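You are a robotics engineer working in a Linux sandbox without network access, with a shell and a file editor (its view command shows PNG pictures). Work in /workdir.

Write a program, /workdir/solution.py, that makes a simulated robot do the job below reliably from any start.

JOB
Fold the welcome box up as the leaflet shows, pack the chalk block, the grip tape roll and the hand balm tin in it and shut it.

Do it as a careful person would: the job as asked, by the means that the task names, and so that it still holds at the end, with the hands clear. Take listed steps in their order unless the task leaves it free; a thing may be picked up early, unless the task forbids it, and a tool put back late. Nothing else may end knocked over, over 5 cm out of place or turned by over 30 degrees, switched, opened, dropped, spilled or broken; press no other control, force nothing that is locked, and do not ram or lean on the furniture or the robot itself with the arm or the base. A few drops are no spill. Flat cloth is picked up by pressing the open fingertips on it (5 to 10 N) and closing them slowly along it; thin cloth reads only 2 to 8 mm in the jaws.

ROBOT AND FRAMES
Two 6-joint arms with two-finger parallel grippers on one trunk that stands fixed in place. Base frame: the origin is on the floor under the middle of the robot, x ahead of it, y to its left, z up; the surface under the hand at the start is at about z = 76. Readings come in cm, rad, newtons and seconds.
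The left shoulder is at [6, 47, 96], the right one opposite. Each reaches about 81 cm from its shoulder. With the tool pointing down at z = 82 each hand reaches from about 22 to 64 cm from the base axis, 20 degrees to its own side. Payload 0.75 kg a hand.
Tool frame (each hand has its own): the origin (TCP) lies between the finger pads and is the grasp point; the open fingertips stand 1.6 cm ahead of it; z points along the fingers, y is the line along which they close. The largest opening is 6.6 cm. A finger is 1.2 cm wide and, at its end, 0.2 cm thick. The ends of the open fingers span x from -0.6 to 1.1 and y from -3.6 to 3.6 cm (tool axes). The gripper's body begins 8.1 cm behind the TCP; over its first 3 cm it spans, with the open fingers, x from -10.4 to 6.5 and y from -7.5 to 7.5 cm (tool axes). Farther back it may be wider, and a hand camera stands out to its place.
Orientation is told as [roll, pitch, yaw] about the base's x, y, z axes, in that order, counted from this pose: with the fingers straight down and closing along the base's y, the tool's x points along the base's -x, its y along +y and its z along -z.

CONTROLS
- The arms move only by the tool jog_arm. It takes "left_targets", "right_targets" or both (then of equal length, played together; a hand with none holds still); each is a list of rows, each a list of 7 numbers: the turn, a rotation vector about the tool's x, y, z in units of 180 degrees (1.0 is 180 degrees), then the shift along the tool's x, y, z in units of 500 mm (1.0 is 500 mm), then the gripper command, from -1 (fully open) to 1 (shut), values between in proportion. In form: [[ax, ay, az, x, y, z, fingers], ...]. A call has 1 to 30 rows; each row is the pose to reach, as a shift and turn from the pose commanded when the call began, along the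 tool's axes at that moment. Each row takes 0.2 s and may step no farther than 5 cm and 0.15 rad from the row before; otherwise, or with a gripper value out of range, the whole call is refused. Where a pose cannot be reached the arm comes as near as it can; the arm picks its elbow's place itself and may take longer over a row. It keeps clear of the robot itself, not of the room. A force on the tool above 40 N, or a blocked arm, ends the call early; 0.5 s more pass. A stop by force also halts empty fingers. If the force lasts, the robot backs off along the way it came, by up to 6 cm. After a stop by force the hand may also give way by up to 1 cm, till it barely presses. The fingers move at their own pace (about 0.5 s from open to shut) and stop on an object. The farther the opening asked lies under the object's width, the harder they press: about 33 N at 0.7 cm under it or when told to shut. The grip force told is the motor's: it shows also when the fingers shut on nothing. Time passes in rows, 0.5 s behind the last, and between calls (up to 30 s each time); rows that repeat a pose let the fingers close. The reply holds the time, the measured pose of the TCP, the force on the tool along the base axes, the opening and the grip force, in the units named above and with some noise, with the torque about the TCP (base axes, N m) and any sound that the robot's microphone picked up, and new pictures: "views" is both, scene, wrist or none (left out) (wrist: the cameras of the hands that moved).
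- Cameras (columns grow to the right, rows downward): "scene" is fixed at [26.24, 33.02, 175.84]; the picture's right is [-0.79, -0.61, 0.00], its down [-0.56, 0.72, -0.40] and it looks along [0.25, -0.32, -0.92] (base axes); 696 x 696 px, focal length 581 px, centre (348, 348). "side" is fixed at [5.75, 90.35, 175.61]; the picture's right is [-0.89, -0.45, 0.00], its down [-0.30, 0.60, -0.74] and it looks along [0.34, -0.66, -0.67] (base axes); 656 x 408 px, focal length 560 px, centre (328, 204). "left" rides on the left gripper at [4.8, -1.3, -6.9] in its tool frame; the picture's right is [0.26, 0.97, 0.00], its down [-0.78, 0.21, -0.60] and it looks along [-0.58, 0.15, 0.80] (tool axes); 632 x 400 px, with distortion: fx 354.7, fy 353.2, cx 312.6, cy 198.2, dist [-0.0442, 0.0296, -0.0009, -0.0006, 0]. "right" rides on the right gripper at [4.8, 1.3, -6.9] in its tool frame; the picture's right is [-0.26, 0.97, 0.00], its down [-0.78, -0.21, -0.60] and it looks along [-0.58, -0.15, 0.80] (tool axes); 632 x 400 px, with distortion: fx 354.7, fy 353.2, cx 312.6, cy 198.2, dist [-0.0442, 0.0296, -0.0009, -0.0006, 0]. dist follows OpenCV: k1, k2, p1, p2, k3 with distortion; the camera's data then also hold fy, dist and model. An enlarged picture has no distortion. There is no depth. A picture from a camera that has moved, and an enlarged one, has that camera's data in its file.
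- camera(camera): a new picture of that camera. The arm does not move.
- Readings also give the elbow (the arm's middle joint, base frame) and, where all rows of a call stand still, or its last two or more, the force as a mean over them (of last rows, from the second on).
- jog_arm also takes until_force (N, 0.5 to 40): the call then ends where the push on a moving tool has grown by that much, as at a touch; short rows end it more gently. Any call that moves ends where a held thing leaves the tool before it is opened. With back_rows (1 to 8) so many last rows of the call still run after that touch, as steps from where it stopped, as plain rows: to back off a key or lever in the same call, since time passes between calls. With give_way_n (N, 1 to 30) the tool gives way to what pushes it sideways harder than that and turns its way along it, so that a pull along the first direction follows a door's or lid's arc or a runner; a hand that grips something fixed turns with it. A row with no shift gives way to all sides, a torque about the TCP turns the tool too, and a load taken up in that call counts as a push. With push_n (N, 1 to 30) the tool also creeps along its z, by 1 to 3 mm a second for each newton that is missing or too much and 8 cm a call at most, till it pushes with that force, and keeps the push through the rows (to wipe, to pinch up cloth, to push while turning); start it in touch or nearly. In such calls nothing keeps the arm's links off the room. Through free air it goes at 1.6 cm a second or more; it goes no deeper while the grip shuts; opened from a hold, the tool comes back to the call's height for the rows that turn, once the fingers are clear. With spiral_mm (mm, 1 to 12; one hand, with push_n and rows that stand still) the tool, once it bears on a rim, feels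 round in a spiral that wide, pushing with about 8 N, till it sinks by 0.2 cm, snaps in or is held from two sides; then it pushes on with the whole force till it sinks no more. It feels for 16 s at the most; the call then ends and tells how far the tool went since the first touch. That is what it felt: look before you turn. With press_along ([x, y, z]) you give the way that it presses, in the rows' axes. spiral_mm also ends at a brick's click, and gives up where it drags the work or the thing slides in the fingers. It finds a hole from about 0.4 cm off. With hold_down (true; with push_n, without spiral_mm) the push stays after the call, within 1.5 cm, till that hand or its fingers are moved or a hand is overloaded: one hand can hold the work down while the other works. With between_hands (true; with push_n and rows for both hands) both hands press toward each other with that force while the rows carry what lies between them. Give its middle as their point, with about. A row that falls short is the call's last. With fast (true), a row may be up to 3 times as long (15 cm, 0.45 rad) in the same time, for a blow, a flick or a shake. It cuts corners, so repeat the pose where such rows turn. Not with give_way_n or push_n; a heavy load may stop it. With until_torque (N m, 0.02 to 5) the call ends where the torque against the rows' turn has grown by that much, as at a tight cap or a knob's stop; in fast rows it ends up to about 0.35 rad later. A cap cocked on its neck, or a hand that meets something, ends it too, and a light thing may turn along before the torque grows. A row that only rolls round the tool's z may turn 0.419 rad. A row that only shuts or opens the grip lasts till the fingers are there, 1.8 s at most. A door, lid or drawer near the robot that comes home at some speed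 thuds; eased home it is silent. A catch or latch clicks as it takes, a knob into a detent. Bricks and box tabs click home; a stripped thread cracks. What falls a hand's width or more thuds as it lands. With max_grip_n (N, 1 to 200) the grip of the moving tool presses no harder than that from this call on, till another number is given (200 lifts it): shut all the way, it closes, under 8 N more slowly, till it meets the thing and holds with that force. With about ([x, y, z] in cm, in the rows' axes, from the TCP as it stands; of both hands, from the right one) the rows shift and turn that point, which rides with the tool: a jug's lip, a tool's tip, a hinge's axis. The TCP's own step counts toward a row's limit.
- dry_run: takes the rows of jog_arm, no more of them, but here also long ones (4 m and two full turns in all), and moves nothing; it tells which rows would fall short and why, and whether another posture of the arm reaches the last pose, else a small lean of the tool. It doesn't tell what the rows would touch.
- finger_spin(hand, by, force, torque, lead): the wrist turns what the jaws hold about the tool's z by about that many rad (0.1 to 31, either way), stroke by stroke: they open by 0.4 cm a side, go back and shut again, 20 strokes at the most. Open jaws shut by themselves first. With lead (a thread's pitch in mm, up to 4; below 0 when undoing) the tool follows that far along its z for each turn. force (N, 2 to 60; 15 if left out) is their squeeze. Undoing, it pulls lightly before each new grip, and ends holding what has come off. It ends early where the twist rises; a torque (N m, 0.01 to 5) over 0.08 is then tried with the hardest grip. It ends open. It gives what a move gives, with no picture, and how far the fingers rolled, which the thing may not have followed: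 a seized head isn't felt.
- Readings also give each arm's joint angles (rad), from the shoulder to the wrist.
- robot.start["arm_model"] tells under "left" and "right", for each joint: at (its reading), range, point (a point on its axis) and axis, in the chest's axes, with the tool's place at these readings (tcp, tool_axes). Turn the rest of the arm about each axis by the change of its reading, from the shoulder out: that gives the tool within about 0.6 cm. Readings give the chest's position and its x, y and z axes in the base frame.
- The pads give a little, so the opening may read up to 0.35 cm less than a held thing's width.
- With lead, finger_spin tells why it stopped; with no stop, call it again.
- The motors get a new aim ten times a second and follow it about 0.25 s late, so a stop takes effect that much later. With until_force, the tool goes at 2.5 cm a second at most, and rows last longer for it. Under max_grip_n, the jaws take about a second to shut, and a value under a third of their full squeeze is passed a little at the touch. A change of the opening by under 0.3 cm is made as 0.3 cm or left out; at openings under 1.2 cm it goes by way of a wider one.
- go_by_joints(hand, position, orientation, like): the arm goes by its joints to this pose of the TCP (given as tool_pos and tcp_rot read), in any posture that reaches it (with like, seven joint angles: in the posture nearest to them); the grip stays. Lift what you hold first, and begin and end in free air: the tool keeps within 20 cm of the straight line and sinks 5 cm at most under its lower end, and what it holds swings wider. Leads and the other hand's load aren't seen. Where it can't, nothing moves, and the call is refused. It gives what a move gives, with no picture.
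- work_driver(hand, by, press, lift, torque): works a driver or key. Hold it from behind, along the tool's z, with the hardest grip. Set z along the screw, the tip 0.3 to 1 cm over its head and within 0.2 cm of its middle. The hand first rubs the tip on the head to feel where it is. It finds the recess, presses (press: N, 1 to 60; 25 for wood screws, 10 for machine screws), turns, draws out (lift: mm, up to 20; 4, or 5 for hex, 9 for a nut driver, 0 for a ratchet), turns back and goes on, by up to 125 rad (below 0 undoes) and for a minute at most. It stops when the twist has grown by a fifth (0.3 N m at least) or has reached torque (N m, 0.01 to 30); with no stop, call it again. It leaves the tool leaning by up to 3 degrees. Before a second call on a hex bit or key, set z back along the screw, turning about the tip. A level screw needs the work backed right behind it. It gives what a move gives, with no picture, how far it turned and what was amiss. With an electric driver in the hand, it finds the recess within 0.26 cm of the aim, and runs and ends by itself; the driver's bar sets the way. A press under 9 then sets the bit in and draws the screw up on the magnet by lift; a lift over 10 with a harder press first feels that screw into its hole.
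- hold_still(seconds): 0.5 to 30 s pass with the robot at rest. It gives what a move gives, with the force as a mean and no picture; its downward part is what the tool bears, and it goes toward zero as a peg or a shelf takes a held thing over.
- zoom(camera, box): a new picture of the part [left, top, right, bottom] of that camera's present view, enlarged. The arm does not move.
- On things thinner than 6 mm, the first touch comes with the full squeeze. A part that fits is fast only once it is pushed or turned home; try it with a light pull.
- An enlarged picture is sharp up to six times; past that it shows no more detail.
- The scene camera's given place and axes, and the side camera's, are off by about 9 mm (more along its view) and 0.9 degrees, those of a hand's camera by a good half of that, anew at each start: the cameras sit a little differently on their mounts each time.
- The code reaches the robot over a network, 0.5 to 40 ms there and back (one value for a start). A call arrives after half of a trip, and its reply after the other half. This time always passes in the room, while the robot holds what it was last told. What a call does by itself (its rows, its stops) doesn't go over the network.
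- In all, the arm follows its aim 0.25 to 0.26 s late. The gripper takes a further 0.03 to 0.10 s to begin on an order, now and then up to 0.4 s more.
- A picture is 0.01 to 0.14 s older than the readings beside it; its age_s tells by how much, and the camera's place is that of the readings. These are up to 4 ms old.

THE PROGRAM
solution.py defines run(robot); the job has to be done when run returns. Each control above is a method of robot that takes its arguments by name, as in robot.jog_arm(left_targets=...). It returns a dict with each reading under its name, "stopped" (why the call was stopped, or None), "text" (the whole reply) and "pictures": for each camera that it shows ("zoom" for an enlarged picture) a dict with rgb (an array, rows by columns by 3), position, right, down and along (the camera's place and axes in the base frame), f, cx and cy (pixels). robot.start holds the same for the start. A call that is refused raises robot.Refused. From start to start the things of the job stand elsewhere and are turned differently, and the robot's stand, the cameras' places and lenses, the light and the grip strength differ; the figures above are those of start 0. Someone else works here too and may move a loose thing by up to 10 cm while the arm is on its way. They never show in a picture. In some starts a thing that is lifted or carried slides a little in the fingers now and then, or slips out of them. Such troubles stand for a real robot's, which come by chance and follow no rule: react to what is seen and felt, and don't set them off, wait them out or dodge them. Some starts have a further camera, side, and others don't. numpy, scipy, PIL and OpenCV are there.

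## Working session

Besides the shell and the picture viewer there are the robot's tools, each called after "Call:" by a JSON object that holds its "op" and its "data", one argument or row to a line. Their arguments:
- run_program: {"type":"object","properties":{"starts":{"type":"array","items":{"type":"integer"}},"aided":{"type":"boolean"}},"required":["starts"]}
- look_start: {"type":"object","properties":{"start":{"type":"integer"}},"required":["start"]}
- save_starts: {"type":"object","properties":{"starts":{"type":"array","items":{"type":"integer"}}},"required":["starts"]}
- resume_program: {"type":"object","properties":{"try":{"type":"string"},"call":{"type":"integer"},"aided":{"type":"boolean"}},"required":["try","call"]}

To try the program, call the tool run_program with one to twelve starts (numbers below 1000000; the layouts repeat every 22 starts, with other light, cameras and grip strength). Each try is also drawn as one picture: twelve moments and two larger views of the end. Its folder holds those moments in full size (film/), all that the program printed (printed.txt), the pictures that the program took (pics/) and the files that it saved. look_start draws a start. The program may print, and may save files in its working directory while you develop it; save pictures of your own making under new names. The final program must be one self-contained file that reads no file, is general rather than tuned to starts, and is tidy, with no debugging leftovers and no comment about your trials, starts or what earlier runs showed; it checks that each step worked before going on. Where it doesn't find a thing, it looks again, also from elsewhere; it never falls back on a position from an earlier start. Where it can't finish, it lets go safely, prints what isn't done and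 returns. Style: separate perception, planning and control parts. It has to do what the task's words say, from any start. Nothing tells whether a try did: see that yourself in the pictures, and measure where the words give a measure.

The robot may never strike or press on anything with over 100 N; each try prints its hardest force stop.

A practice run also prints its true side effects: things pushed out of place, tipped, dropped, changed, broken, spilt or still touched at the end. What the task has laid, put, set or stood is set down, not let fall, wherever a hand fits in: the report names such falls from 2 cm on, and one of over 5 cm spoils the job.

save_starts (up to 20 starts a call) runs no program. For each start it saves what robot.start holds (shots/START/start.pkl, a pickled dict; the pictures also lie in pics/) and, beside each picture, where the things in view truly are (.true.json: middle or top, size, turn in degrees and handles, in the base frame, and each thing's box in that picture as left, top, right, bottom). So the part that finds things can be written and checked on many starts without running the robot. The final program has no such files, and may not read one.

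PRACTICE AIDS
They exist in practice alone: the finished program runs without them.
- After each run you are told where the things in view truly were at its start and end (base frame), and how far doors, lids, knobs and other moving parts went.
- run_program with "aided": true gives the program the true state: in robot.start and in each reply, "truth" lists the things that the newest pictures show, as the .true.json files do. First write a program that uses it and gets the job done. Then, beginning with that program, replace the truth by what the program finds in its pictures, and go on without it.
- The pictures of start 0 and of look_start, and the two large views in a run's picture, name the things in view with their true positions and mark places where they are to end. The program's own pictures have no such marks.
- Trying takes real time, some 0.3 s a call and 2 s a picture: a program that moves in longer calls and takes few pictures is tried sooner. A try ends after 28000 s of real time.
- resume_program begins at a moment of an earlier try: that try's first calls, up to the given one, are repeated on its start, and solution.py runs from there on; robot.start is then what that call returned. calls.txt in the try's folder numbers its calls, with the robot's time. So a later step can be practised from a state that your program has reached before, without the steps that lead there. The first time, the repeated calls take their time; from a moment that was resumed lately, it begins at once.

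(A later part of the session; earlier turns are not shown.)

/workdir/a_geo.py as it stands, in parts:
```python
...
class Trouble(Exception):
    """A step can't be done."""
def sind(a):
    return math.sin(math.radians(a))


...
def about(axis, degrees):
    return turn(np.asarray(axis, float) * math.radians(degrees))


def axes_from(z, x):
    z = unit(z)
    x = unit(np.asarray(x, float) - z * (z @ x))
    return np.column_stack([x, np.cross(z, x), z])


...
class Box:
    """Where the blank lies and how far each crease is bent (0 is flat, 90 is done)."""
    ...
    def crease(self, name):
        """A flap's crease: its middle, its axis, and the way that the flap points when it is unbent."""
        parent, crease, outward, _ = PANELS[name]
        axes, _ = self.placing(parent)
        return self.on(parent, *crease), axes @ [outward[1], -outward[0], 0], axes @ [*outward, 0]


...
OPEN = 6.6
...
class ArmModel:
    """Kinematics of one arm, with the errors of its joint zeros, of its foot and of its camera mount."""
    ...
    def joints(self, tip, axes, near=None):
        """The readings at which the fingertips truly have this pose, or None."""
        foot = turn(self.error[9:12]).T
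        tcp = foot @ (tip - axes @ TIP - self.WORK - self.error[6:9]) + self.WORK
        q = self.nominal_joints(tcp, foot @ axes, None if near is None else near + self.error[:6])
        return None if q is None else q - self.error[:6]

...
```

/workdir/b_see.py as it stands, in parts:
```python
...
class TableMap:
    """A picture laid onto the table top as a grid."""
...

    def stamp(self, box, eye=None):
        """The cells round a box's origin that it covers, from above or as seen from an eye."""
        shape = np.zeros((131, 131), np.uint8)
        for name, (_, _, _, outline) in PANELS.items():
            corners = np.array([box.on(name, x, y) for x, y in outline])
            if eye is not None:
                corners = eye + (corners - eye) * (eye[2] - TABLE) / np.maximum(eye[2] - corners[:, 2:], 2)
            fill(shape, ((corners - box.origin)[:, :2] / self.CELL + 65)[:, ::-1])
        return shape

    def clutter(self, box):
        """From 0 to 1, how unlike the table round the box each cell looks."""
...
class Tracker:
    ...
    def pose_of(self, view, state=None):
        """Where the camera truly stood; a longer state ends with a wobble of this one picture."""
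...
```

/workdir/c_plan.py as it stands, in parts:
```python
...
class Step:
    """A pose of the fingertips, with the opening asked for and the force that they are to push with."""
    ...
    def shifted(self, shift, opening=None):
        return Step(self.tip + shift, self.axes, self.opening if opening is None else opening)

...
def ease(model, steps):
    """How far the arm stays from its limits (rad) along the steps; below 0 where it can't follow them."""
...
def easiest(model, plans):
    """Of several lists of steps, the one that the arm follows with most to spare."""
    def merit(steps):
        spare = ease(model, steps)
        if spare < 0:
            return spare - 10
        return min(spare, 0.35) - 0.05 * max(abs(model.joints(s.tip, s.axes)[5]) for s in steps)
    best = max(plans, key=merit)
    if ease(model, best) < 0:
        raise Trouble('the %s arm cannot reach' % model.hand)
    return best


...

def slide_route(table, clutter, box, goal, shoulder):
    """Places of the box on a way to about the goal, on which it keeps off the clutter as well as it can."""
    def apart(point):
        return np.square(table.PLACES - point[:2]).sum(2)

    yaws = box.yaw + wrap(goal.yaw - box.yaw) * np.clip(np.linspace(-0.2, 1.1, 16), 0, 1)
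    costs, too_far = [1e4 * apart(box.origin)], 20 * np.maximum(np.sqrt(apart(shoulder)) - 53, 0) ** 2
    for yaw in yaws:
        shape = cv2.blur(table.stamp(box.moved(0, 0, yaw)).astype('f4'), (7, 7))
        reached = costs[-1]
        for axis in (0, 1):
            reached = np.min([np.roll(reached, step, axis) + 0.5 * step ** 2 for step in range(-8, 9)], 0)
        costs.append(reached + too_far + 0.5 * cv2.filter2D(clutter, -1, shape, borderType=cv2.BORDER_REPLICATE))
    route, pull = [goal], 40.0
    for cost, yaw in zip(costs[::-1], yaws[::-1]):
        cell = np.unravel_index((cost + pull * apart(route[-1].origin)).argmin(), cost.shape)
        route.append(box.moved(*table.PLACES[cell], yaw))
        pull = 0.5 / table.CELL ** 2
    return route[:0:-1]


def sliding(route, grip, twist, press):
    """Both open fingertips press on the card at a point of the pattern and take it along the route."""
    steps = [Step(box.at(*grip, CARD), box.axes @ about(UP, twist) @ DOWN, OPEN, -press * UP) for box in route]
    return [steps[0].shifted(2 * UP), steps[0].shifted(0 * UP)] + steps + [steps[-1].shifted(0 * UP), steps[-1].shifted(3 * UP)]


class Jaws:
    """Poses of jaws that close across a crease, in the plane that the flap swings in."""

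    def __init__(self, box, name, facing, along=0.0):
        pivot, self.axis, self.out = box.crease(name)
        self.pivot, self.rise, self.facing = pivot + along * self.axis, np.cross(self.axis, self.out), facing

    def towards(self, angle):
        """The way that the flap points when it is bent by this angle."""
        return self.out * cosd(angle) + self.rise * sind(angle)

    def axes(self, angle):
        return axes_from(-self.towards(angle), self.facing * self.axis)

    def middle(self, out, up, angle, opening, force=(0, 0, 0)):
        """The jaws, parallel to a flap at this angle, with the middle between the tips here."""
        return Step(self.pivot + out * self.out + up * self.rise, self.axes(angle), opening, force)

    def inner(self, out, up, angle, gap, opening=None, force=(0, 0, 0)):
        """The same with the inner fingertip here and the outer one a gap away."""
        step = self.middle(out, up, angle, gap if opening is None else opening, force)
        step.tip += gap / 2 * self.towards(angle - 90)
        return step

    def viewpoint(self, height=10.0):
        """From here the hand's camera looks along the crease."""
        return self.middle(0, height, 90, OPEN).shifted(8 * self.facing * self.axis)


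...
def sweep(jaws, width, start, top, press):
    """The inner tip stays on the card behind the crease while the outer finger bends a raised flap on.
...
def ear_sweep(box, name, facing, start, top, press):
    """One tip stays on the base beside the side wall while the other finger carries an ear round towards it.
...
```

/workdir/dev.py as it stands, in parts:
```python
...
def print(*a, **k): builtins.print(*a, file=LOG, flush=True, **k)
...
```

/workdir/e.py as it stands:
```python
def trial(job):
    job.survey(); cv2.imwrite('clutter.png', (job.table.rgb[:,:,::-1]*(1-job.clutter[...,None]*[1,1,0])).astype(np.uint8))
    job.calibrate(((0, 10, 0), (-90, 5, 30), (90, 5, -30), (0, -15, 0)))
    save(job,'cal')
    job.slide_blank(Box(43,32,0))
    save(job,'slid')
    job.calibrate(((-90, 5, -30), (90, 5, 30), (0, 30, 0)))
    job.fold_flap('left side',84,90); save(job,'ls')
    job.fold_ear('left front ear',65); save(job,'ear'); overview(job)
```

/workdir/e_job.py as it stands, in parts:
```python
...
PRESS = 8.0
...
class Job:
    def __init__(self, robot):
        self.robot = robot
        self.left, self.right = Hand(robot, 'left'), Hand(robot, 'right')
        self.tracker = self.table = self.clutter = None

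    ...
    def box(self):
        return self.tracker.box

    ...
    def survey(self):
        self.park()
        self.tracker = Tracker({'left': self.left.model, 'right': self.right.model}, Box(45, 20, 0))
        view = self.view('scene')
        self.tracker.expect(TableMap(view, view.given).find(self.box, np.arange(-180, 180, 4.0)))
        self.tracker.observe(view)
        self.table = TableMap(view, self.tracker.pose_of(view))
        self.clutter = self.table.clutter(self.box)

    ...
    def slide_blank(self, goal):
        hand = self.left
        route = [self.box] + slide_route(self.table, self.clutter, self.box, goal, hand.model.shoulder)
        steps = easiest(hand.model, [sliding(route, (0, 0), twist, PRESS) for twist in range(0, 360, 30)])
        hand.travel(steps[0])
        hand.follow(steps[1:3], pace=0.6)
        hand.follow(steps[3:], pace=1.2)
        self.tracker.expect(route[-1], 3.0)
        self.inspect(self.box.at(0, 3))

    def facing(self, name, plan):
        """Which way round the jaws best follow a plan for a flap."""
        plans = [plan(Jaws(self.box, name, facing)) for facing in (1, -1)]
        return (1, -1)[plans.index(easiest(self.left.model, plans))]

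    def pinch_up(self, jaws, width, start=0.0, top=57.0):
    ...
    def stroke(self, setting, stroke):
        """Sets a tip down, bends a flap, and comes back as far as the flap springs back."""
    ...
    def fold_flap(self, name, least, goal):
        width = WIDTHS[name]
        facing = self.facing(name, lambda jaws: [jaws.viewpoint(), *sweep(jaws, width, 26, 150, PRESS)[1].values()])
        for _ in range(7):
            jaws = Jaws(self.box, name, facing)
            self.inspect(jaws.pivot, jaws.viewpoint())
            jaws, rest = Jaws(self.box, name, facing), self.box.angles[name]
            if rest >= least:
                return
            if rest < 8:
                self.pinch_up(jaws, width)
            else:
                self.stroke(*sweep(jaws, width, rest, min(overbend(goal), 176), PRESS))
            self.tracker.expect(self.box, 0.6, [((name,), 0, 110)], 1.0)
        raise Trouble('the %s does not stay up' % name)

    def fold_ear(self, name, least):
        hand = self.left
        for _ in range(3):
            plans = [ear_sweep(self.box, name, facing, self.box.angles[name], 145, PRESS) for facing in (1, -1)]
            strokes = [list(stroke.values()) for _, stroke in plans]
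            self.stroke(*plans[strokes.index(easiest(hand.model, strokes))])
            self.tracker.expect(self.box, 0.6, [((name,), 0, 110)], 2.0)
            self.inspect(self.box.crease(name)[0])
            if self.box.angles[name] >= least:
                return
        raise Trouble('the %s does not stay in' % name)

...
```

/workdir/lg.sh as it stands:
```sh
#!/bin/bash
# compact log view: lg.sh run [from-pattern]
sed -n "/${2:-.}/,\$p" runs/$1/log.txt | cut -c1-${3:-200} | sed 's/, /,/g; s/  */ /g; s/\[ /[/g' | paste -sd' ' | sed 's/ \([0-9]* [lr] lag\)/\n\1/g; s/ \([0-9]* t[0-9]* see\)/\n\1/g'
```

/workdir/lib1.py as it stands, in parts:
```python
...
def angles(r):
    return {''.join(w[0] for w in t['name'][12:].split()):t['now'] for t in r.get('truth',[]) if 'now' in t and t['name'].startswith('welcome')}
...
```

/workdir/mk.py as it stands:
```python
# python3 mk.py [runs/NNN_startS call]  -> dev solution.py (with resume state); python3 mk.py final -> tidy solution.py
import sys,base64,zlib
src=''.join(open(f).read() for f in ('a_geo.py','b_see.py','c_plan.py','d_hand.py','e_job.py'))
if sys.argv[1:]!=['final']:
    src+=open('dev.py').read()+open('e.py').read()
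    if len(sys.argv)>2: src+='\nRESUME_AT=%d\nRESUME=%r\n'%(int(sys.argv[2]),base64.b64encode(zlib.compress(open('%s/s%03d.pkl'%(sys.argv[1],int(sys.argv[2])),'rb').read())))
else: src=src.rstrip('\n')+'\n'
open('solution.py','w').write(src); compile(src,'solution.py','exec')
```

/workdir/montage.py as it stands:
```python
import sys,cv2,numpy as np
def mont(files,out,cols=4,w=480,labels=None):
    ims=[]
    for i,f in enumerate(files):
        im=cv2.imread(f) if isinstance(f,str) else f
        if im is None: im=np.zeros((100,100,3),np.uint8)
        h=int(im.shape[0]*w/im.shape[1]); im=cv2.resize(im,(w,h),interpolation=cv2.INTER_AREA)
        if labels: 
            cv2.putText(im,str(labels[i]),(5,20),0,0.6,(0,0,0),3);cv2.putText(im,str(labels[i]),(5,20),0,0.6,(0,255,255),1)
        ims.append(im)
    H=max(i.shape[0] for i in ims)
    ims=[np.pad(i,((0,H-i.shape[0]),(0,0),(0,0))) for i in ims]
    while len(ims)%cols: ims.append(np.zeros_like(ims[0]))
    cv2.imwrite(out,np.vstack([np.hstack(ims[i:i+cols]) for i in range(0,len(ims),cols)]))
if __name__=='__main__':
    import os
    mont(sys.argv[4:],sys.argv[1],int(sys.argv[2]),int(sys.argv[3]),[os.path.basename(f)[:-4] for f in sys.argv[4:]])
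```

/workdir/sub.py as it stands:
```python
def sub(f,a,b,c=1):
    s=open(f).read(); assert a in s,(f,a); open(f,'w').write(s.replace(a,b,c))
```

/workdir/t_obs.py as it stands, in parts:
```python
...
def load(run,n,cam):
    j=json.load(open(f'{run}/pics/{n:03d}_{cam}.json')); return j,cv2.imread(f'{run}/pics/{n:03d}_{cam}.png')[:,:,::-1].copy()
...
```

```bash
cd /workdir && python3 - <<'E'
from sub import sub
sub('c_plan.py','''    """Poses of jaws that close across a crease, in the plane that the flap swings in."""

    def __init__(self, box, name, facing, along=0.0):
        pivot, self.axis, self.out = box.crease(name)
        self.pivot, self.rise, self.facing = pivot + along * self.axis, np.cross(self.axis, self.out), facing
''','''    """Poses of jaws that close across a crease; the hand faces either way along it and may lean that way."""

    def __init__(self, box, name, facing, lean=0.0, along=0.0):
        pivot, self.axis, self.out = box.crease(name)
        self.pivot, self.rise = pivot + along * self.axis, np.cross(self.axis, self.out)
        self.facing, self.lean = facing, lean
''')
sub('c_plan.py','''    def axes(self, angle):
        return axes_from(-self.towards(angle), self.facing * self.axis)

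''','')
sub('c_plan.py','''        return Step(self.pivot + out * self.out + up * self.rise, self.axes(angle), opening, force)''','''        tip = self.pivot + out * self.out + up * self.rise + 0.57 * abs(sind(self.lean)) * self.towards(angle)
        axes = axes_from(-self.towards(angle), self.facing * self.axis) @ about([0, 1, 0], self.lean)
        return Step(tip, axes, opening, force)''')
sub('c_plan.py','''        return self.middle(0, height, 90, OPEN).shifted(8 * self.facing * self.axis)''','''        return self.middle(0, height, 90, OPEN).shifted((8 - self.lean / 4) * self.facing * self.axis)''')
sub('c_plan.py','''    """Of several lists of steps, the one that the arm follows with most to spare."""
    def merit(steps):
        spare = ease(model, steps)
        if spare < 0:
            return spare - 10
        return min(spare, 0.35) - 0.05 * max(abs(model.joints(s.tip, s.axes)[5]) for s in steps)
    best = max(plans, key=merit)
    if ease(model, best) < 0:
        raise Trouble('the %s arm cannot reach' % model.hand)
    return best
''','''    """Of choices, each with its steps, the first that leaves the arm room to spare, or else the most room."""
    merits = {choice: min(ease(model, steps), 0.3) for choice, steps in plans.items()}
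    best = max(merits, key=merits.get)
    if merits[best] < 0:
        raise Trouble('the %s arm cannot reach' % model.hand)
    return best
''')
sub('e_job.py','''        steps = easiest(hand.model, [sliding(route, (0, 0), twist, PRESS) for twist in range(0, 360, 30)])
''','''        plans = {twist: sliding(route, (0, 0), twist, PRESS) for twist in range(0, 360, 30)}
        steps = plans[easiest(hand.model, plans)]
''')
sub('e_job.py','''    def facing(self, name, plan):
        """Which way round the jaws best follow a plan for a flap."""
        plans = [plan(Jaws(self.box, name, facing)) for facing in (1, -1)]
        return (1, -1)[plans.index(easiest(self.left.model, plans))]
''','''    def stance(self, name, plan):
        """Which way the hand faces and leans to follow a plan for a flap."""
        stances = [(facing, lean) for lean in (0, -12, 12, -24, 24) for facing in (1, -1)]
        return easiest(self.left.model, {stance: plan(Jaws(self.box, name, *stance)) for stance in stances})
''')
sub('e_job.py',"facing = self.facing(name,","stance = self.stance(name,")
sub('e_job.py',"Jaws(self.box, name, facing)","Jaws(self.box, name, *stance)",2)
sub('e_job.py','''            plans = [ear_sweep(self.box, name, facing, self.box.angles[name], 145, PRESS) for facing in (1, -1)]
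            strokes = [list(stroke.values()) for _, stroke in plans]
            self.stroke(*plans[strokes.index(easiest(hand.model, strokes))])
''','''            plans = {facing: ear_sweep(self.box, name, facing, self.box.angles[name], 145, PRESS) for facing in (1, -1)}
            self.stroke(*plans[easiest(hand.model, {facing: plan[1].values() for facing, plan in plans.items()})])
''')
E
cat > t_plan.py <<'E'
exec(''.join(open(f).read() for f in ('a_geo.py','b_see.py','c_plan.py')))
import pickle
np.set_printoptions(precision=2,suppress=True,linewidth=170)
start=pickle.load(open('shots/0/start.pkl','rb')); m=ArmModel('left',start); b=Box(43,32,0)
for n in ('left side','right side','left wing','right wing','flap','inner'):
    print(n,[[float(round(ease(m,[Jaws(b,n,f,l).viewpoint(),*sweep(Jaws(b,n,f,l),4.3,26,150,8)[1].values()]),2)) for f in (1,-1)] for l in (0,-12,12,-24,24)])
j=Jaws(b,'left side',1,20); s=j.viewpoint(); print(s.tip-j.pivot, s.axes, j.axis)
E
python3 t_plan.py; python3 mk.py
```

```text
left side [[0.45, 0.46], [0.41, 0.42], [0.41, 0.4], [0.45, 0.37], [0.36, 0.45]]
right side [[-0.01, 0.15], [-0.02, -0.01], [-0.01, 0.43], [-0.02, -0.14], [0.23, 0.37]]
left wing [[0.43, 0.43], [0.49, 0.46], [0.46, 0.48], [0.46, 0.49], [0.49, 0.46]]
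right wing [[-0.0, -0.01], [-0.17, -0.12], [0.25, 0.12], [-0.15, -0.11], [0.5, 0.4]]
flap [[-0.04, 0.61], [-0.04, 0.3], [-0.02, 0.56], [-1.0, -0.0], [-0.01, 0.44]]
inner [[0.57, -0.06], [0.27, -0.04], [0.46, -0.1], [-0.03, -1.0], [0.32, -0.04]]
[ 0.    3.   10.19] [[-0.    1.    0.  ]
 [ 0.94  0.    0.34]
 [ 0.34  0.   -0.94]] [0. 1. 0.]
```

Call:
{"op": "run_program", "data": {
  "starts": [0,7],
  "aided": true
}}

```text
start 0: the program ran to its end; ended at 32 s after 12 calls; force stops 0; side effects: none; picture: runs/028_start0/film.png
truly, at the start (base frame, cm): welcome box middle [43.4, 12.1, 76.1], turned -54.0 degrees; chalk block middle [54.4, -19.2, 78.3], turned 165.0 degrees; welcome box inside top [43.6, 12.2, 76.3], turned -54.0 degrees; grip tape roll middle [45.9, -16.3, 78.1], turned 161.0 degrees; hand balm tin middle [37.3, -13.4, 78.1], turned 161.0 degrees; welcome box left front ear middle [29.4, 15.1, 76.1], turned to -0.0 degrees (shut 90.0, open 0.0); welcome box inner wall middle [31.9, 3.6, 76.1], turned to 0.0 degrees (shut 90.0, open 0.0); welcome box wall top middle [33.9, 5.1, 76.1], turned to 0.0 degrees (shut 90.0, open 0.0); goods board middle [45.9, -16.3, 76.4], turned 161.0 degrees; welcome box front wall middle [35.9, 6.6, 76.1], turned to -0.0 degrees (shut 90.0, open 0.0); welcome box right front ear middle [42.1, -2.3, 76.1], turned to -0.0 degrees (shut 90.0, open 0.0); welcome box left side middle [37.0, 20.8, 76.1], turned to 0.0 degrees (shut 90.0, open 0.0); table box left latch middle [58.7, -32.7, 87.9], turned to 148.0 degrees (shut 0.0, open 150.0); welcome box right side middle [49.8, 3.4, 76.1], turned to -0.0 degrees (shut 90.0, open 0.0); welcome box left back ear middle [44.5, 26.3, 76.1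], turned to 0.0 degrees (shut 90.0, open 0.0); welcome box back wall middle [51.0, 17.6, 76.1], turned to -0.0 degrees (shut 90.0, open 0.0)
truly, at the end (base frame, cm): welcome box middle [43.4, 12.1, 76.1], turned -54.0 degrees; chalk block middle [54.4, -19.2, 78.3], turned 165.0 degrees; welcome box inside top [43.6, 12.2, 76.3], turned -54.0 degrees; grip tape roll middle [45.9, -16.3, 78.1], turned 161.0 degrees; hand balm tin middle [37.3, -13.4, 78.1], turned 161.0 degrees; welcome box left side middle [37.0, 20.8, 76.1], turned to 0.0 degrees (shut 90.0, open 0.0); welcome box left front ear middle [29.4, 15.1, 76.1], turned to -0.0 degrees (shut 90.0, open 0.0); welcome box left back ear middle [44.5, 26.3, 76.1], turned to 0.0 degrees (shut 90.0, open 0.0); welcome box front wall middle [35.9, 6.6, 76.1], turned to -0.0 degrees (shut 90.0, open 0.0); welcome box back wall middle [51.0, 17.6, 76.1], turned to -0.0 degrees (shut 90.0, open 0.0); welcome box wall top middle [33.9, 5.1, 76.1], turned to 0.0 degrees (shut 90.0, open 0.0); welcome box inner wall middle [31.9, 3.6, 76.1], turned to 0.0 degrees (shut 90.0, open 0.0); welcome box left lid wing middle [52.5, 30.9, 76.1], turned to 0.0 degrees (shut 90.0, open 0.0); welcome box right side middle [49.8, 3.4, 76.1], turned to -0.0 degrees (shut 90.0, open 0.0); welcome box lid middle [58.1, 22.8, 76.1], turned to -0.0 degrees (shut 90.0, open 0.0); welcome box right front ear middle [42.1, -2.3, 76.1], turned to -0.0 degrees (shut 90.0, open 0.0)
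truly, parts that move: welcome box left front ear turns from 90 (shut) to 0 (open) degrees: -0 at the start, -0 to -0 on the way, -0 at the end; welcome box inner wall turns from 90 (shut) to 0 (open) degrees: 0 at the start, 0 to 0 on the way, 0 at the end; welcome box wall top turns from 90 (shut) to 0 (open) degrees: 0 at the start, 0 to 0 on the way, 0 at the end; welcome box front wall turns from 90 (shut) to 0 (open) degrees: -0 at the start, -0 to -0 on the way, -0 at the end; welcome box right front ear turns from 90 (shut) to 0 (open) degrees: -0 at the start, -0 to -0 on the way, -0 at the end; welcome box left side turns from 90 (shut) to 0 (open) degrees: 0 at the start, 0 to 0 on the way, 0 at the end; table box left latch turns from 0 (shut) to 150 (open) degrees: 148 at the start, 148 to 148 on the way, 148 at the end; welcome box right side turns from 90 (shut) to 0 (open) degrees: -0 at the start, -0 to -0 on the way, -0 at the end

start 7: the program ran to its end; ended at 31 s after 12 calls; force stops 0; side effects: none; picture: runs/028_start7/film.png
truly, at the start (base frame, cm): welcome box middle [42.4, 16.7, 76.1], turned -89.0 degrees; chalk block middle [36.8, -1.7, 78.3], turned -92.0 degrees; welcome box inside top [42.5, 16.7, 76.3], turned -89.0 degrees; grip tape roll middle [35.8, -10.6, 78.1], turned -96.0 degrees; hand balm tin middle [34.8, -19.6, 78.1], turned -96.0 degrees; welcome box front wall middle [33.0, 16.5, 76.1], turned to -0.0 degrees (shut 90.0, open 0.0); welcome box wall top middle [30.5, 16.4, 76.1], turned to -0.0 degrees (shut 90.0, open 0.0); welcome box inner wall middle [28.1, 16.4, 76.1], turned to 0.0 degrees (shut 90.0, open 0.0); welcome box right front ear middle [33.1, 5.7, 76.1], turned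 to -0.0 degrees (shut 90.0, open 0.0); goods board middle [35.8, -10.6, 76.4], turned -96.0 degrees; welcome box left front ear middle [32.6, 27.3, 76.1], turned to -0.0 degrees (shut 90.0, open 0.0); welcome box right side middle [42.6, 5.9, 76.1], turned to 0.0 degrees (shut 90.0, open 0.0); welcome box left side middle [42.1, 27.5, 76.1], turned to 0.0 degrees (shut 90.0, open 0.0); welcome box back wall middle [51.7, 16.9, 76.1], turned to -0.0 degrees (shut 90.0, open 0.0); welcome box right back ear middle [51.8, 6.1, 76.1], turned to 0.0 degrees (shut 90.0, open 0.0); welcome box left back ear middle [51.4, 27.7, 76.1], turned to 0.0 degrees (shut 90.0, open 0.0)
truly, at the end (base frame, cm): welcome box middle [42.4, 16.7, 76.1], turned -89.0 degrees; chalk block middle [36.8, -1.7, 78.3], turned -92.0 degrees; welcome box inside top [42.5, 16.7, 76.3], turned -89.0 degrees; grip tape roll middle [35.8, -10.6, 78.1], turned -96.0 degrees; hand balm tin middle [34.8, -19.6, 78.1], turned -96.0 degrees; welcome box front wall middle [33.0, 16.5, 76.1], turned to -0.0 degrees (shut 90.0, open 0.0); welcome box left front ear middle [32.6, 27.3, 76.1], turned to -0.0 degrees (shut 90.0, open 0.0); welcome box left side middle [42.1, 27.5, 76.1], turned to 0.0 degrees (shut 90.0, open 0.0); welcome box wall top middle [30.5, 16.4, 76.1], turned to -0.0 degrees (shut 90.0, open 0.0); welcome box inner wall middle [28.1, 16.4, 76.1], turned to 0.0 degrees (shut 90.0, open 0.0); welcome box back wall middle [51.7, 16.9, 76.1], turned to -0.0 degrees (shut 90.0, open 0.0); welcome box left back ear middle [51.4, 27.7, 76.1], turned to 0.0 degrees (shut 90.0, open 0.0); welcome box right front ear middle [33.1, 5.7, 76.1], turned to -0.0 degrees (shut 90.0, open 0.0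); welcome box right side middle [42.6, 5.9, 76.1], turned to 0.0 degrees (shut 90.0, open 0.0); welcome box right back ear middle [51.8, 6.1, 76.1], turned to 0.0 degrees (shut 90.0, open 0.0); welcome box lid middle [60.5, 17.1, 76.1], turned to -0.0 degrees (shut 90.0, open 0.0)
truly, parts that move: welcome box front wall turns from 90 (shut) to 0 (open) degrees: -0 at the start, -0 to -0 on the way, -0 at the end; welcome box wall top turns from 90 (shut) to 0 (open) degrees: -0 at the start, -0 to -0 on the way, -0 at the end; welcome box inner wall turns from 90 (shut) to 0 (open) degrees: 0 at the start, 0 to 0 on the way, 0 at the end; welcome box right front ear turns from 90 (shut) to 0 (open) degrees: -0 at the start, -0 to -0 on the way, -0 at the end; welcome box left front ear turns from 90 (shut) to 0 (open) degrees: -0 at the start, -0 to -0 on the way, -0 at the end; welcome box right side turns from 90 (shut) to 0 (open) degrees: 0 at the start, 0 to 0 on the way, 0 at the end; welcome box left side turns from 90 (shut) to 0 (open) degrees: 0 at the start, 0 to 0 on the way, 0 at the end; welcome box back wall turns from 90 (shut) to 0 (open) degrees: -0 at the start, -0 to -0 on the way, -0 at the end
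```

```bash
cd /workdir && cat runs/028_start0/log.txt | cut -c1-200; head -8 runs/028_start7/log.txt | cut -c1-200; python3 montage.py v/m.jpg 2 600 runs/028_start0/k003.jpg runs/028_start7/k003.jpg runs/028_start0/clutter.png runs/028_start7/clutter.png
```

```text
3 t6 see scene ok [347 350] [ 43.8  11.7 -53.6]  | true [43.4, 12.1] -54.0  
5 t12 see left ok [146 157] [ 43.7  12.1 -53.7]  | true [43.4, 12.1] -54.0  
7 t18 see left ok [136 155] [ 44.1  12.1 -53.8]  | true [43.4, 12.1] -54.0  
10 t27 see left ok [212 226] [ 44.2  12.1 -53.9]  | true [43.4, 12.1] -54.0  
12 t32 see left ok [148 154] [ 44.2  12.1 -53.8]  | true [43.4, 12.1] -54.0  
Traceback (most recent call last):
  File "solution.py", line 1163, in run
    try: trial(job)
         ~~~~~^^^^^
  File "solution.py", line 1170, in trial
    save(job,'cal')
    ~~~~^^^^^^^^^^^
  File "solution.py", line 1146, in save
    pickle.dump([plain(o) for o in (job, job.left, job.right, job.left.model, job.right.model, job.tracker)], open('s%03d.pkl' % SPY.n, 'wb'))
    ~~~~~~~~~~~^^^^^^^^^^^^^^^^^^^^^^^^^^^^^^^^^^^^^^^^^^^^^^^^^^^^^^^^^^^^^^^^^^^^^^^^^^^^^^^^^^^^^^^^^^^^^^^^^^^^^^^^^^^^^^^^^^^^^^^^^^^^^^^
_pickle.PicklingError: Can't pickle <class '<run_path>.TableMap'>: import of module '<run_path>' failed

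3 t6 see scene ok [348 348] [ 43.1  17.  -88.9]  | true [42.4, 16.7] -89.0  
5 t12 see left ok [164 177] [ 43.4  17.1 -89. ]  | true [42.4, 16.7] -89.0  
7 t17 see left ok [140 164] [ 42.6  16.9 -88.4]  | true [42.4, 16.7] -89.0  
10 t26 see left ok [187 200] [ 42.7  17.1 -88.6]  | true [42.4, 16.7] -89.0  
12 t31 see left ok [161 182] [ 42.8  17.1 -88.6]  | true [42.4, 16.7] -89.0  
Traceback (most recent call last):
  File "solution.py", line 1163, in run
    try: trial(job)
```

View /workdir/v/m.jpg

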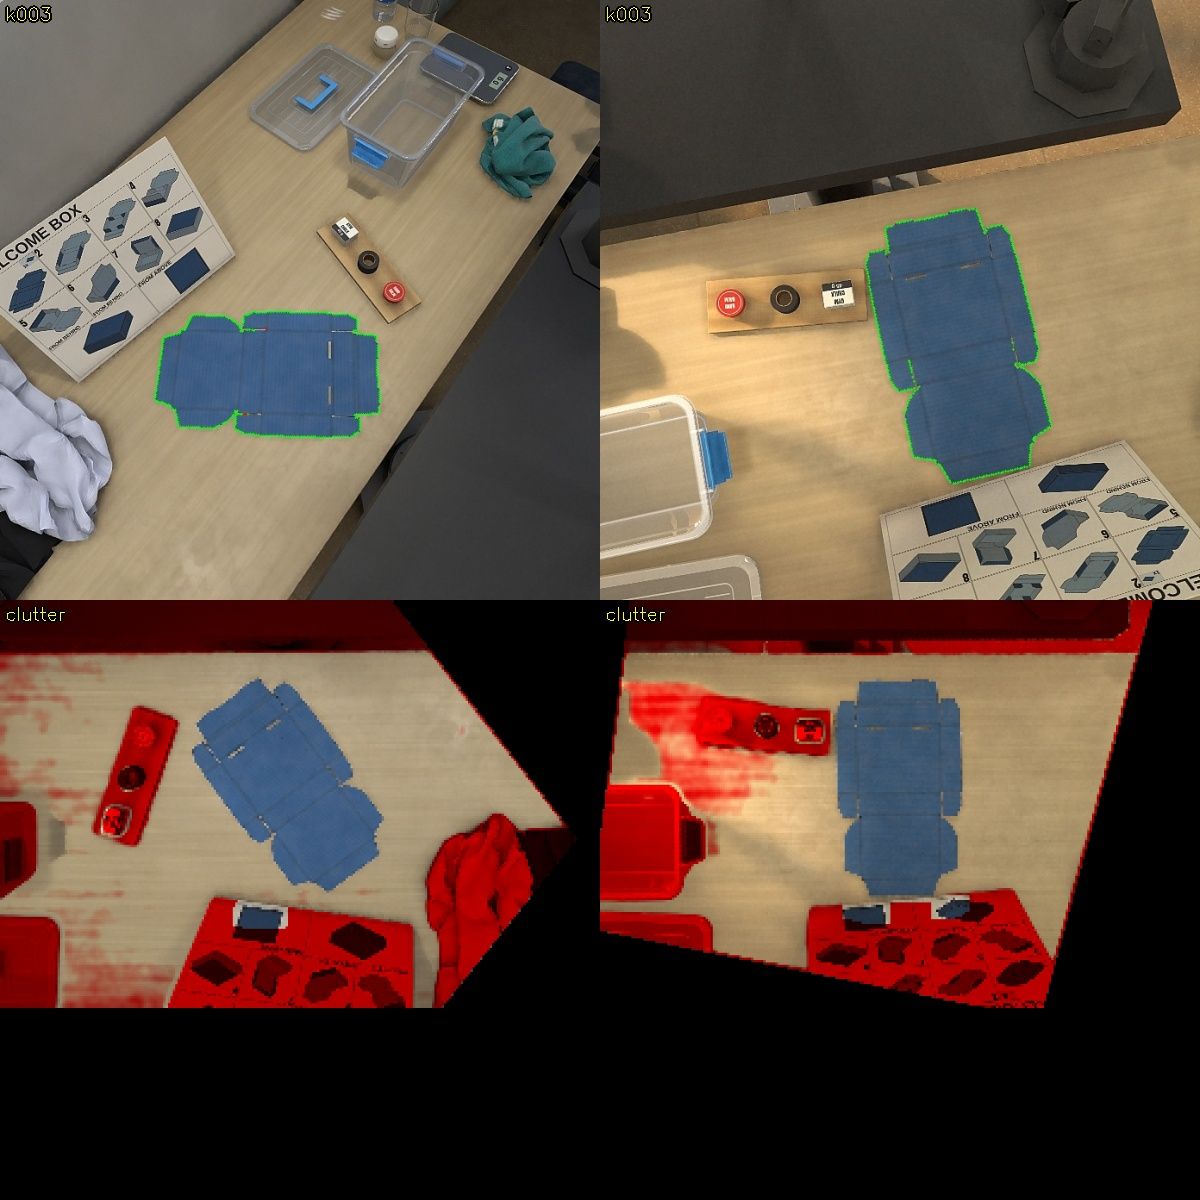

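```bash
cd /workdir && python3 - <<'E'
from sub import sub
sub('b_see.py','''    def stamp(self, box, eye=None):''','''    @classmethod
    def stamp(cls, box, eye=None):''')
sub('b_see.py',"[:, :2] / self.CELL + 65)","[:, :2] / cls.CELL + 65)")
s=open('c_plan.py').read().replace('slide_route(table, ','slide_route(').replace('table.','TableMap.'); open('c_plan.py','w').write(s)
sub('e_job.py','''        self.table = TableMap(view, self.tracker.pose_of(view))
        self.clutter = self.table.clutter(self.box)''','''        self.clutter = TableMap(view, self.tracker.pose_of(view)).clutter(self.box)''')
sub('e_job.py','self.table = ','')
sub('e_job.py','slide_route(self.table, ','slide_route(')
sub('e.py',"; cv2.imwrite('clutter.png', (job.table.rgb[:,:,::-1]*(1-job.clutter[...,None]*[1,1,0])).astype(np.uint8))",'')
E
python3 mk.py
```

```text
(no output)
```

Call:
{"op": "run_program", "data": {
  "starts": [0],
  "aided": true
}}

```text
start 0: the program ran to its end; ended at 240 s after 86 calls; force stops 1, the hardest at 40 N; side effects: none; picture: runs/029_start0/film.png
truly, at the start (base frame, cm): welcome box middle [43.4, 12.1, 76.1], turned -54.0 degrees; chalk block middle [54.4, -19.2, 78.3], turned 165.0 degrees; welcome box inside top [43.6, 12.2, 76.3], turned -54.0 degrees; grip tape roll middle [45.9, -16.3, 78.1], turned 161.0 degrees; hand balm tin middle [37.3, -13.4, 78.1], turned 161.0 degrees; welcome box left front ear middle [29.4, 15.1, 76.1], turned to -0.0 degrees (shut 90.0, open 0.0); welcome box inner wall middle [31.9, 3.6, 76.1], turned to 0.0 degrees (shut 90.0, open 0.0); welcome box wall top middle [33.9, 5.1, 76.1], turned to 0.0 degrees (shut 90.0, open 0.0); goods board middle [45.9, -16.3, 76.4], turned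 161.0 degrees; welcome box front wall middle [35.9, 6.6, 76.1], turned to -0.0 degrees (shut 90.0, open 0.0); welcome box right front ear middle [42.1, -2.3, 76.1], turned to -0.0 degrees (shut 90.0, open 0.0); welcome box left side middle [37.0, 20.8, 76.1], turned to 0.0 degrees (shut 90.0, open 0.0); table box left latch middle [58.7, -32.7, 87.9], turned to 148.0 degrees (shut 0.0, open 150.0); welcome box right side middle [49.8, 3.4, 76.1], turned to -0.0 degrees (shut 90.0, open 0.0); welcome box left back ear middle [44.5, 26.3, 76.1], turned to 0.0 degrees (shut 90.0, open 0.0); welcome box back wall middle [51.0, 17.6, 76.1], turned to -0.0 degrees (shut 90.0, open 0.0)
truly, at the end (base frame, cm): welcome box middle [50.5, 22.8, 76.2], turned -43.0 degrees; chalk block middle [54.4, -19.2, 78.3], turned 165.0 degrees; welcome box inside top [50.6, 23.0, 76.3], turned -43.0 degrees; grip tape roll middle [45.9, -16.3, 78.1], turned 161.0 degrees; hand balm tin middle [37.3, -13.4, 78.1], turned 161.0 degrees; welcome box left side middle [42.7, 30.1, 77.1], turned to 25.6 degrees (shut 90.0, open 0.0); welcome box left front ear middle [36.3, 23.1, 77.1], turned to 0.4 degrees (shut 90.0, open 0.0); welcome box left back ear middle [49.1, 36.8, 77.1], turned to 0.6 degrees (shut 90.0, open 0.0); welcome box front wall middle [44.1, 16.0, 76.2], turned to 0.5 degrees (shut 90.0, open 0.0); welcome box back wall middle [56.9, 29.7, 76.2], turned to -0.0 degrees (shut 90.0, open 0.0); welcome box wall top middle [42.4, 14.2, 76.2], turned to 0.0 degrees (shut 90.0, open 0.0); welcome box inner wall middle [40.8, 12.4, 76.2], turned to -0.0 degrees (shut 90.0, open 0.0); welcome box right side middle [58.4, 15.5, 76.2], turned to 0.3 degrees (shut 90.0, open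 0.0); welcome box left lid wing middle [55.9, 43.0, 76.2], turned to 0.3 degrees (shut 90.0, open 0.0); welcome box lid middle [62.9, 36.1, 76.2], turned to -0.0 degrees (shut 90.0, open 0.0); welcome box right front ear middle [51.9, 8.5, 76.2], turned to 0.4 degrees (shut 90.0, open 0.0)
truly, parts that move: welcome box left front ear turns from 90 (shut) to 0 (open) degrees: -0 at the start, -0 to 0.5 on the way, 0.4 at the end; welcome box inner wall turns from 90 (shut) to 0 (open) degrees: 0 at the start, 0 to 0 on the way, -0 at the end; welcome box wall top turns from 90 (shut) to 0 (open) degrees: 0 at the start, 0 to 0 on the way, 0 at the end; welcome box front wall turns from 90 (shut) to 0 (open) degrees: -0 at the start, -0 to 0.6 on the way, 0.5 at the end; welcome box right front ear turns from 90 (shut) to 0 (open) degrees: -0 at the start, -0 to 0.5 on the way, 0.4 at the end; welcome box left side turns from 90 (shut) to 0 (open) degrees: 0 at the start, 0 to 26.6 on the way, 25.6 at the end; table box left latch turns from 0 (shut) to 150 (open) degrees: 148 at the start, 148 to 148 on the way, 148 at the end; welcome box right side turns from 90 (shut) to 0 (open) degrees: -0 at the start, -0 to 0.5 on the way, 0.3 at the end
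```

```bash
cd /workdir && ./lg.sh 029_start0 SAVED
```

```text
== SAVED 12 cal 
14 l lag [-0.02 -0. 0.1 ] F [1.4,-2.0,23.2] w 6.59 gf 0.0 
15 l lag [0.08 0.05 -0.02] F [-1.0,-0.4,-8.8] w 6.59 gf 0.1
17 t45 see left ok [181 188] [40.5 31.4 -51.1] | true [39.7,31.5] -51.0  == SAVED 17 slid
19 t50 see left ok [117 121] [40.6 31.4 -51.1] | true [39.7,31.5] -51.0 
22 t59 see left ok [127 154] [40.7 31.4 -51.1] | true [39.7,31.5] -51.0 
24 t65 see left ok [162 165] [40.7 31.4 -51.1] | true [39.7,31.5] -51.0 
26 t71 see left ok [151 153] [40.6 31.4 -51. ] | true [39.7,31.5] -51.0  
28 l lag [0.09 0.05 -0.09] F [-10.8,7.1,12.8] w 6.59 gf 0.6 
29 l lag [0.12 -0.08 -0.09] F [-7.2,5.2,15.7] w 6.34 gf 6.5 
30 l lag [0.23 -0.61 -0.75] F [-8.3,5.1,2.8] w 1.44 gf 0.0 31 note pinched [40.1,31.0,76.1] -51.0 0  
32 l lag [0.09 -0.06 -0.2 ] F [-1.1,-0.5,-7.4] w 6.59 gf 0.1
34 t92 see left ok [126 132] [41.9 30.3 -50. ] | true [41.0,30.4] -50.0  
36 l lag [0.09 0.05 -0.09] F [-11.3,8.1,15.9] w 6.59 gf 0.2 
37 l lag [0.1 0.04 -0.09] F [-7.5,7.5,15.6] w 6.52 gf 7.8 
38 l lag [0.18 -0.63 -0.83] F [-11.2,5.1,3.6] w 1.94 gf 0.1 39 note pinched [41.2,30.1,76.1] -50.0 0  
40 l lag [0.08 -0.02 -0.15] F [-0.6,1.2,-7.8] w 6.55 gf 0.0
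42 t114 see left ok [127 129] [42.9 29.5 -49.2] | true [42.0,29.6] -49.0  
44 l lag [0.1 0.04 -0.05] F [-12.5,8.5,15.2] w 6.59 gf 1.0 
45 l lag [0.13 -0. -0.06] F [-8.1,7.4,14.1] w 6.55 gf 8.2 
46 l lag [0.13 -0.62 -0.8 ] F [-10.5,5.9,3.4] w 1.87 gf 0.0 47 note pinched [42.2,29.3,76.1] -49.0 0  
48 l lag [0.08 -0.09 -0.19] F [0.2,0.5,-8.1] w 6.59 gf 0.0
50 t135 see left ok [128 130] [44.1 28.5 -48.1] | true [43.2,28.6] -48.0  
52 l lag [0.12 0.04 -0.11] F [-10.7,8.2,16.3] w 6.59 gf 0.4 
53 l lag [0.13 0.03 -0.11] F [-9.2,7.3,17.9] w 6.52 gf 7.2 
54 l lag [0.26 -0.23 -0.29] F [-9.5,8.7,11.7] w 5.18 gf 0.1 55 note pinched [44.1,27.7,76.1] -47.0 0 ls=23 
56 l lag [0.05 -0.06 -0.11] F [-0.8,0.3,-7.1] w 6.59 gf 0.1
58 t156 see left FAIL [60 122] [44.1 28.5 -48.1] | true [45.1,27.2] -46.0 ls=23
60 t162 see left ok [155 191] [45.9 27. -46.4] ls=24 | true [45.1,27.2] -46.0 ls=23 
62 l lag [-0.01 0.11 0.09] F [1.8,-0.9,5.8] w 6.59 gf 0.0 
64 l lag [0.04 0.18 -0.29] F [-18.0,12.8,30.0] w 1.01 gf 0.1 65 note bent to 142 [46.5,26.0,76.1] -46.0 0 ls=22 
66 l lag [0.04 0.01 -0.1 ] F [0.3,0.9,-7.4] w 5.44 gf 0.0
68 t185 see left FAIL [49 132] [45.9 27. -46.4] ls=24? | true [46.9,25.6] -46.0 ls=22
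70 t191 see left ok [160 187] [47.8 25.5 -46.1] ls=22 | true [46.9,25.6] -46.0 ls=22 
72 l lag [-0.03 0.1 0.06] F [1.5,-0.8,5.4] w 6.59 gf 0.0  >> 74 stopped in row 6 (left hand): the force on the tool passed its limit at 40 N (the readings are from after the stop); the commanded pose is now the measured one 
74 l lag [0. 0. 0.] F [-1.8,0.0,5.2] w 1.22 gf 0.0 75 note bent to 142 [48.4,24.5,76.1] -45.0 0 ls=23 
76 l lag [0.35 -0.25 0.78] F [-0.3,0.2,-7.7] w 5.44 gf 0.0
78 t214 see left FAIL [39 150] [47.8 25.5 -46.1] ls=22? | true [49.0,24.0] -44.0 ls=23
80 t220 see left ok [192 224] [49.8 23.8 -44.5] ls=24 | true [49.0,24.0] -44.0 ls=23 
82 l lag [0.54 -0.16 0.95] F [1.7,-1.5,4.9] w 6.59 gf 0.1 
84 l lag [0.26 -0.15 -0.07] F [-21.0,12.4,22.5] w 1.44 gf 0.1 85 note bent to 142 [50.4,23.0,76.1] -43.0 0 ls=26 
86 l lag [0.32 -0.27 0.63] F [-12.2,6.6,-0.5] w 5.44 gf 0.1 Traceback (most recent call last):  File "solution.py",line 1163,in run  try: trial(job)  ~~~~~^^^^^  File "solution.py",line 1174,in trial  job.fold_flap('left side',84,90); save(job,'ls')  ~~~~~~~~~~~~~^^^^^^^^^^^^^^^^^^^  File "solution.py",line 1064,in fold_flap  raise Trouble('the %s does not stay up' % name) <run_path>.Trouble: the left side does not stay up 
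```

```bash
cd /workdir && python3 montage.py v/m.jpg 3 632 runs/029_start0/k0{31,55,58,60,65,68}.jpg
```

```text
(no output)
```

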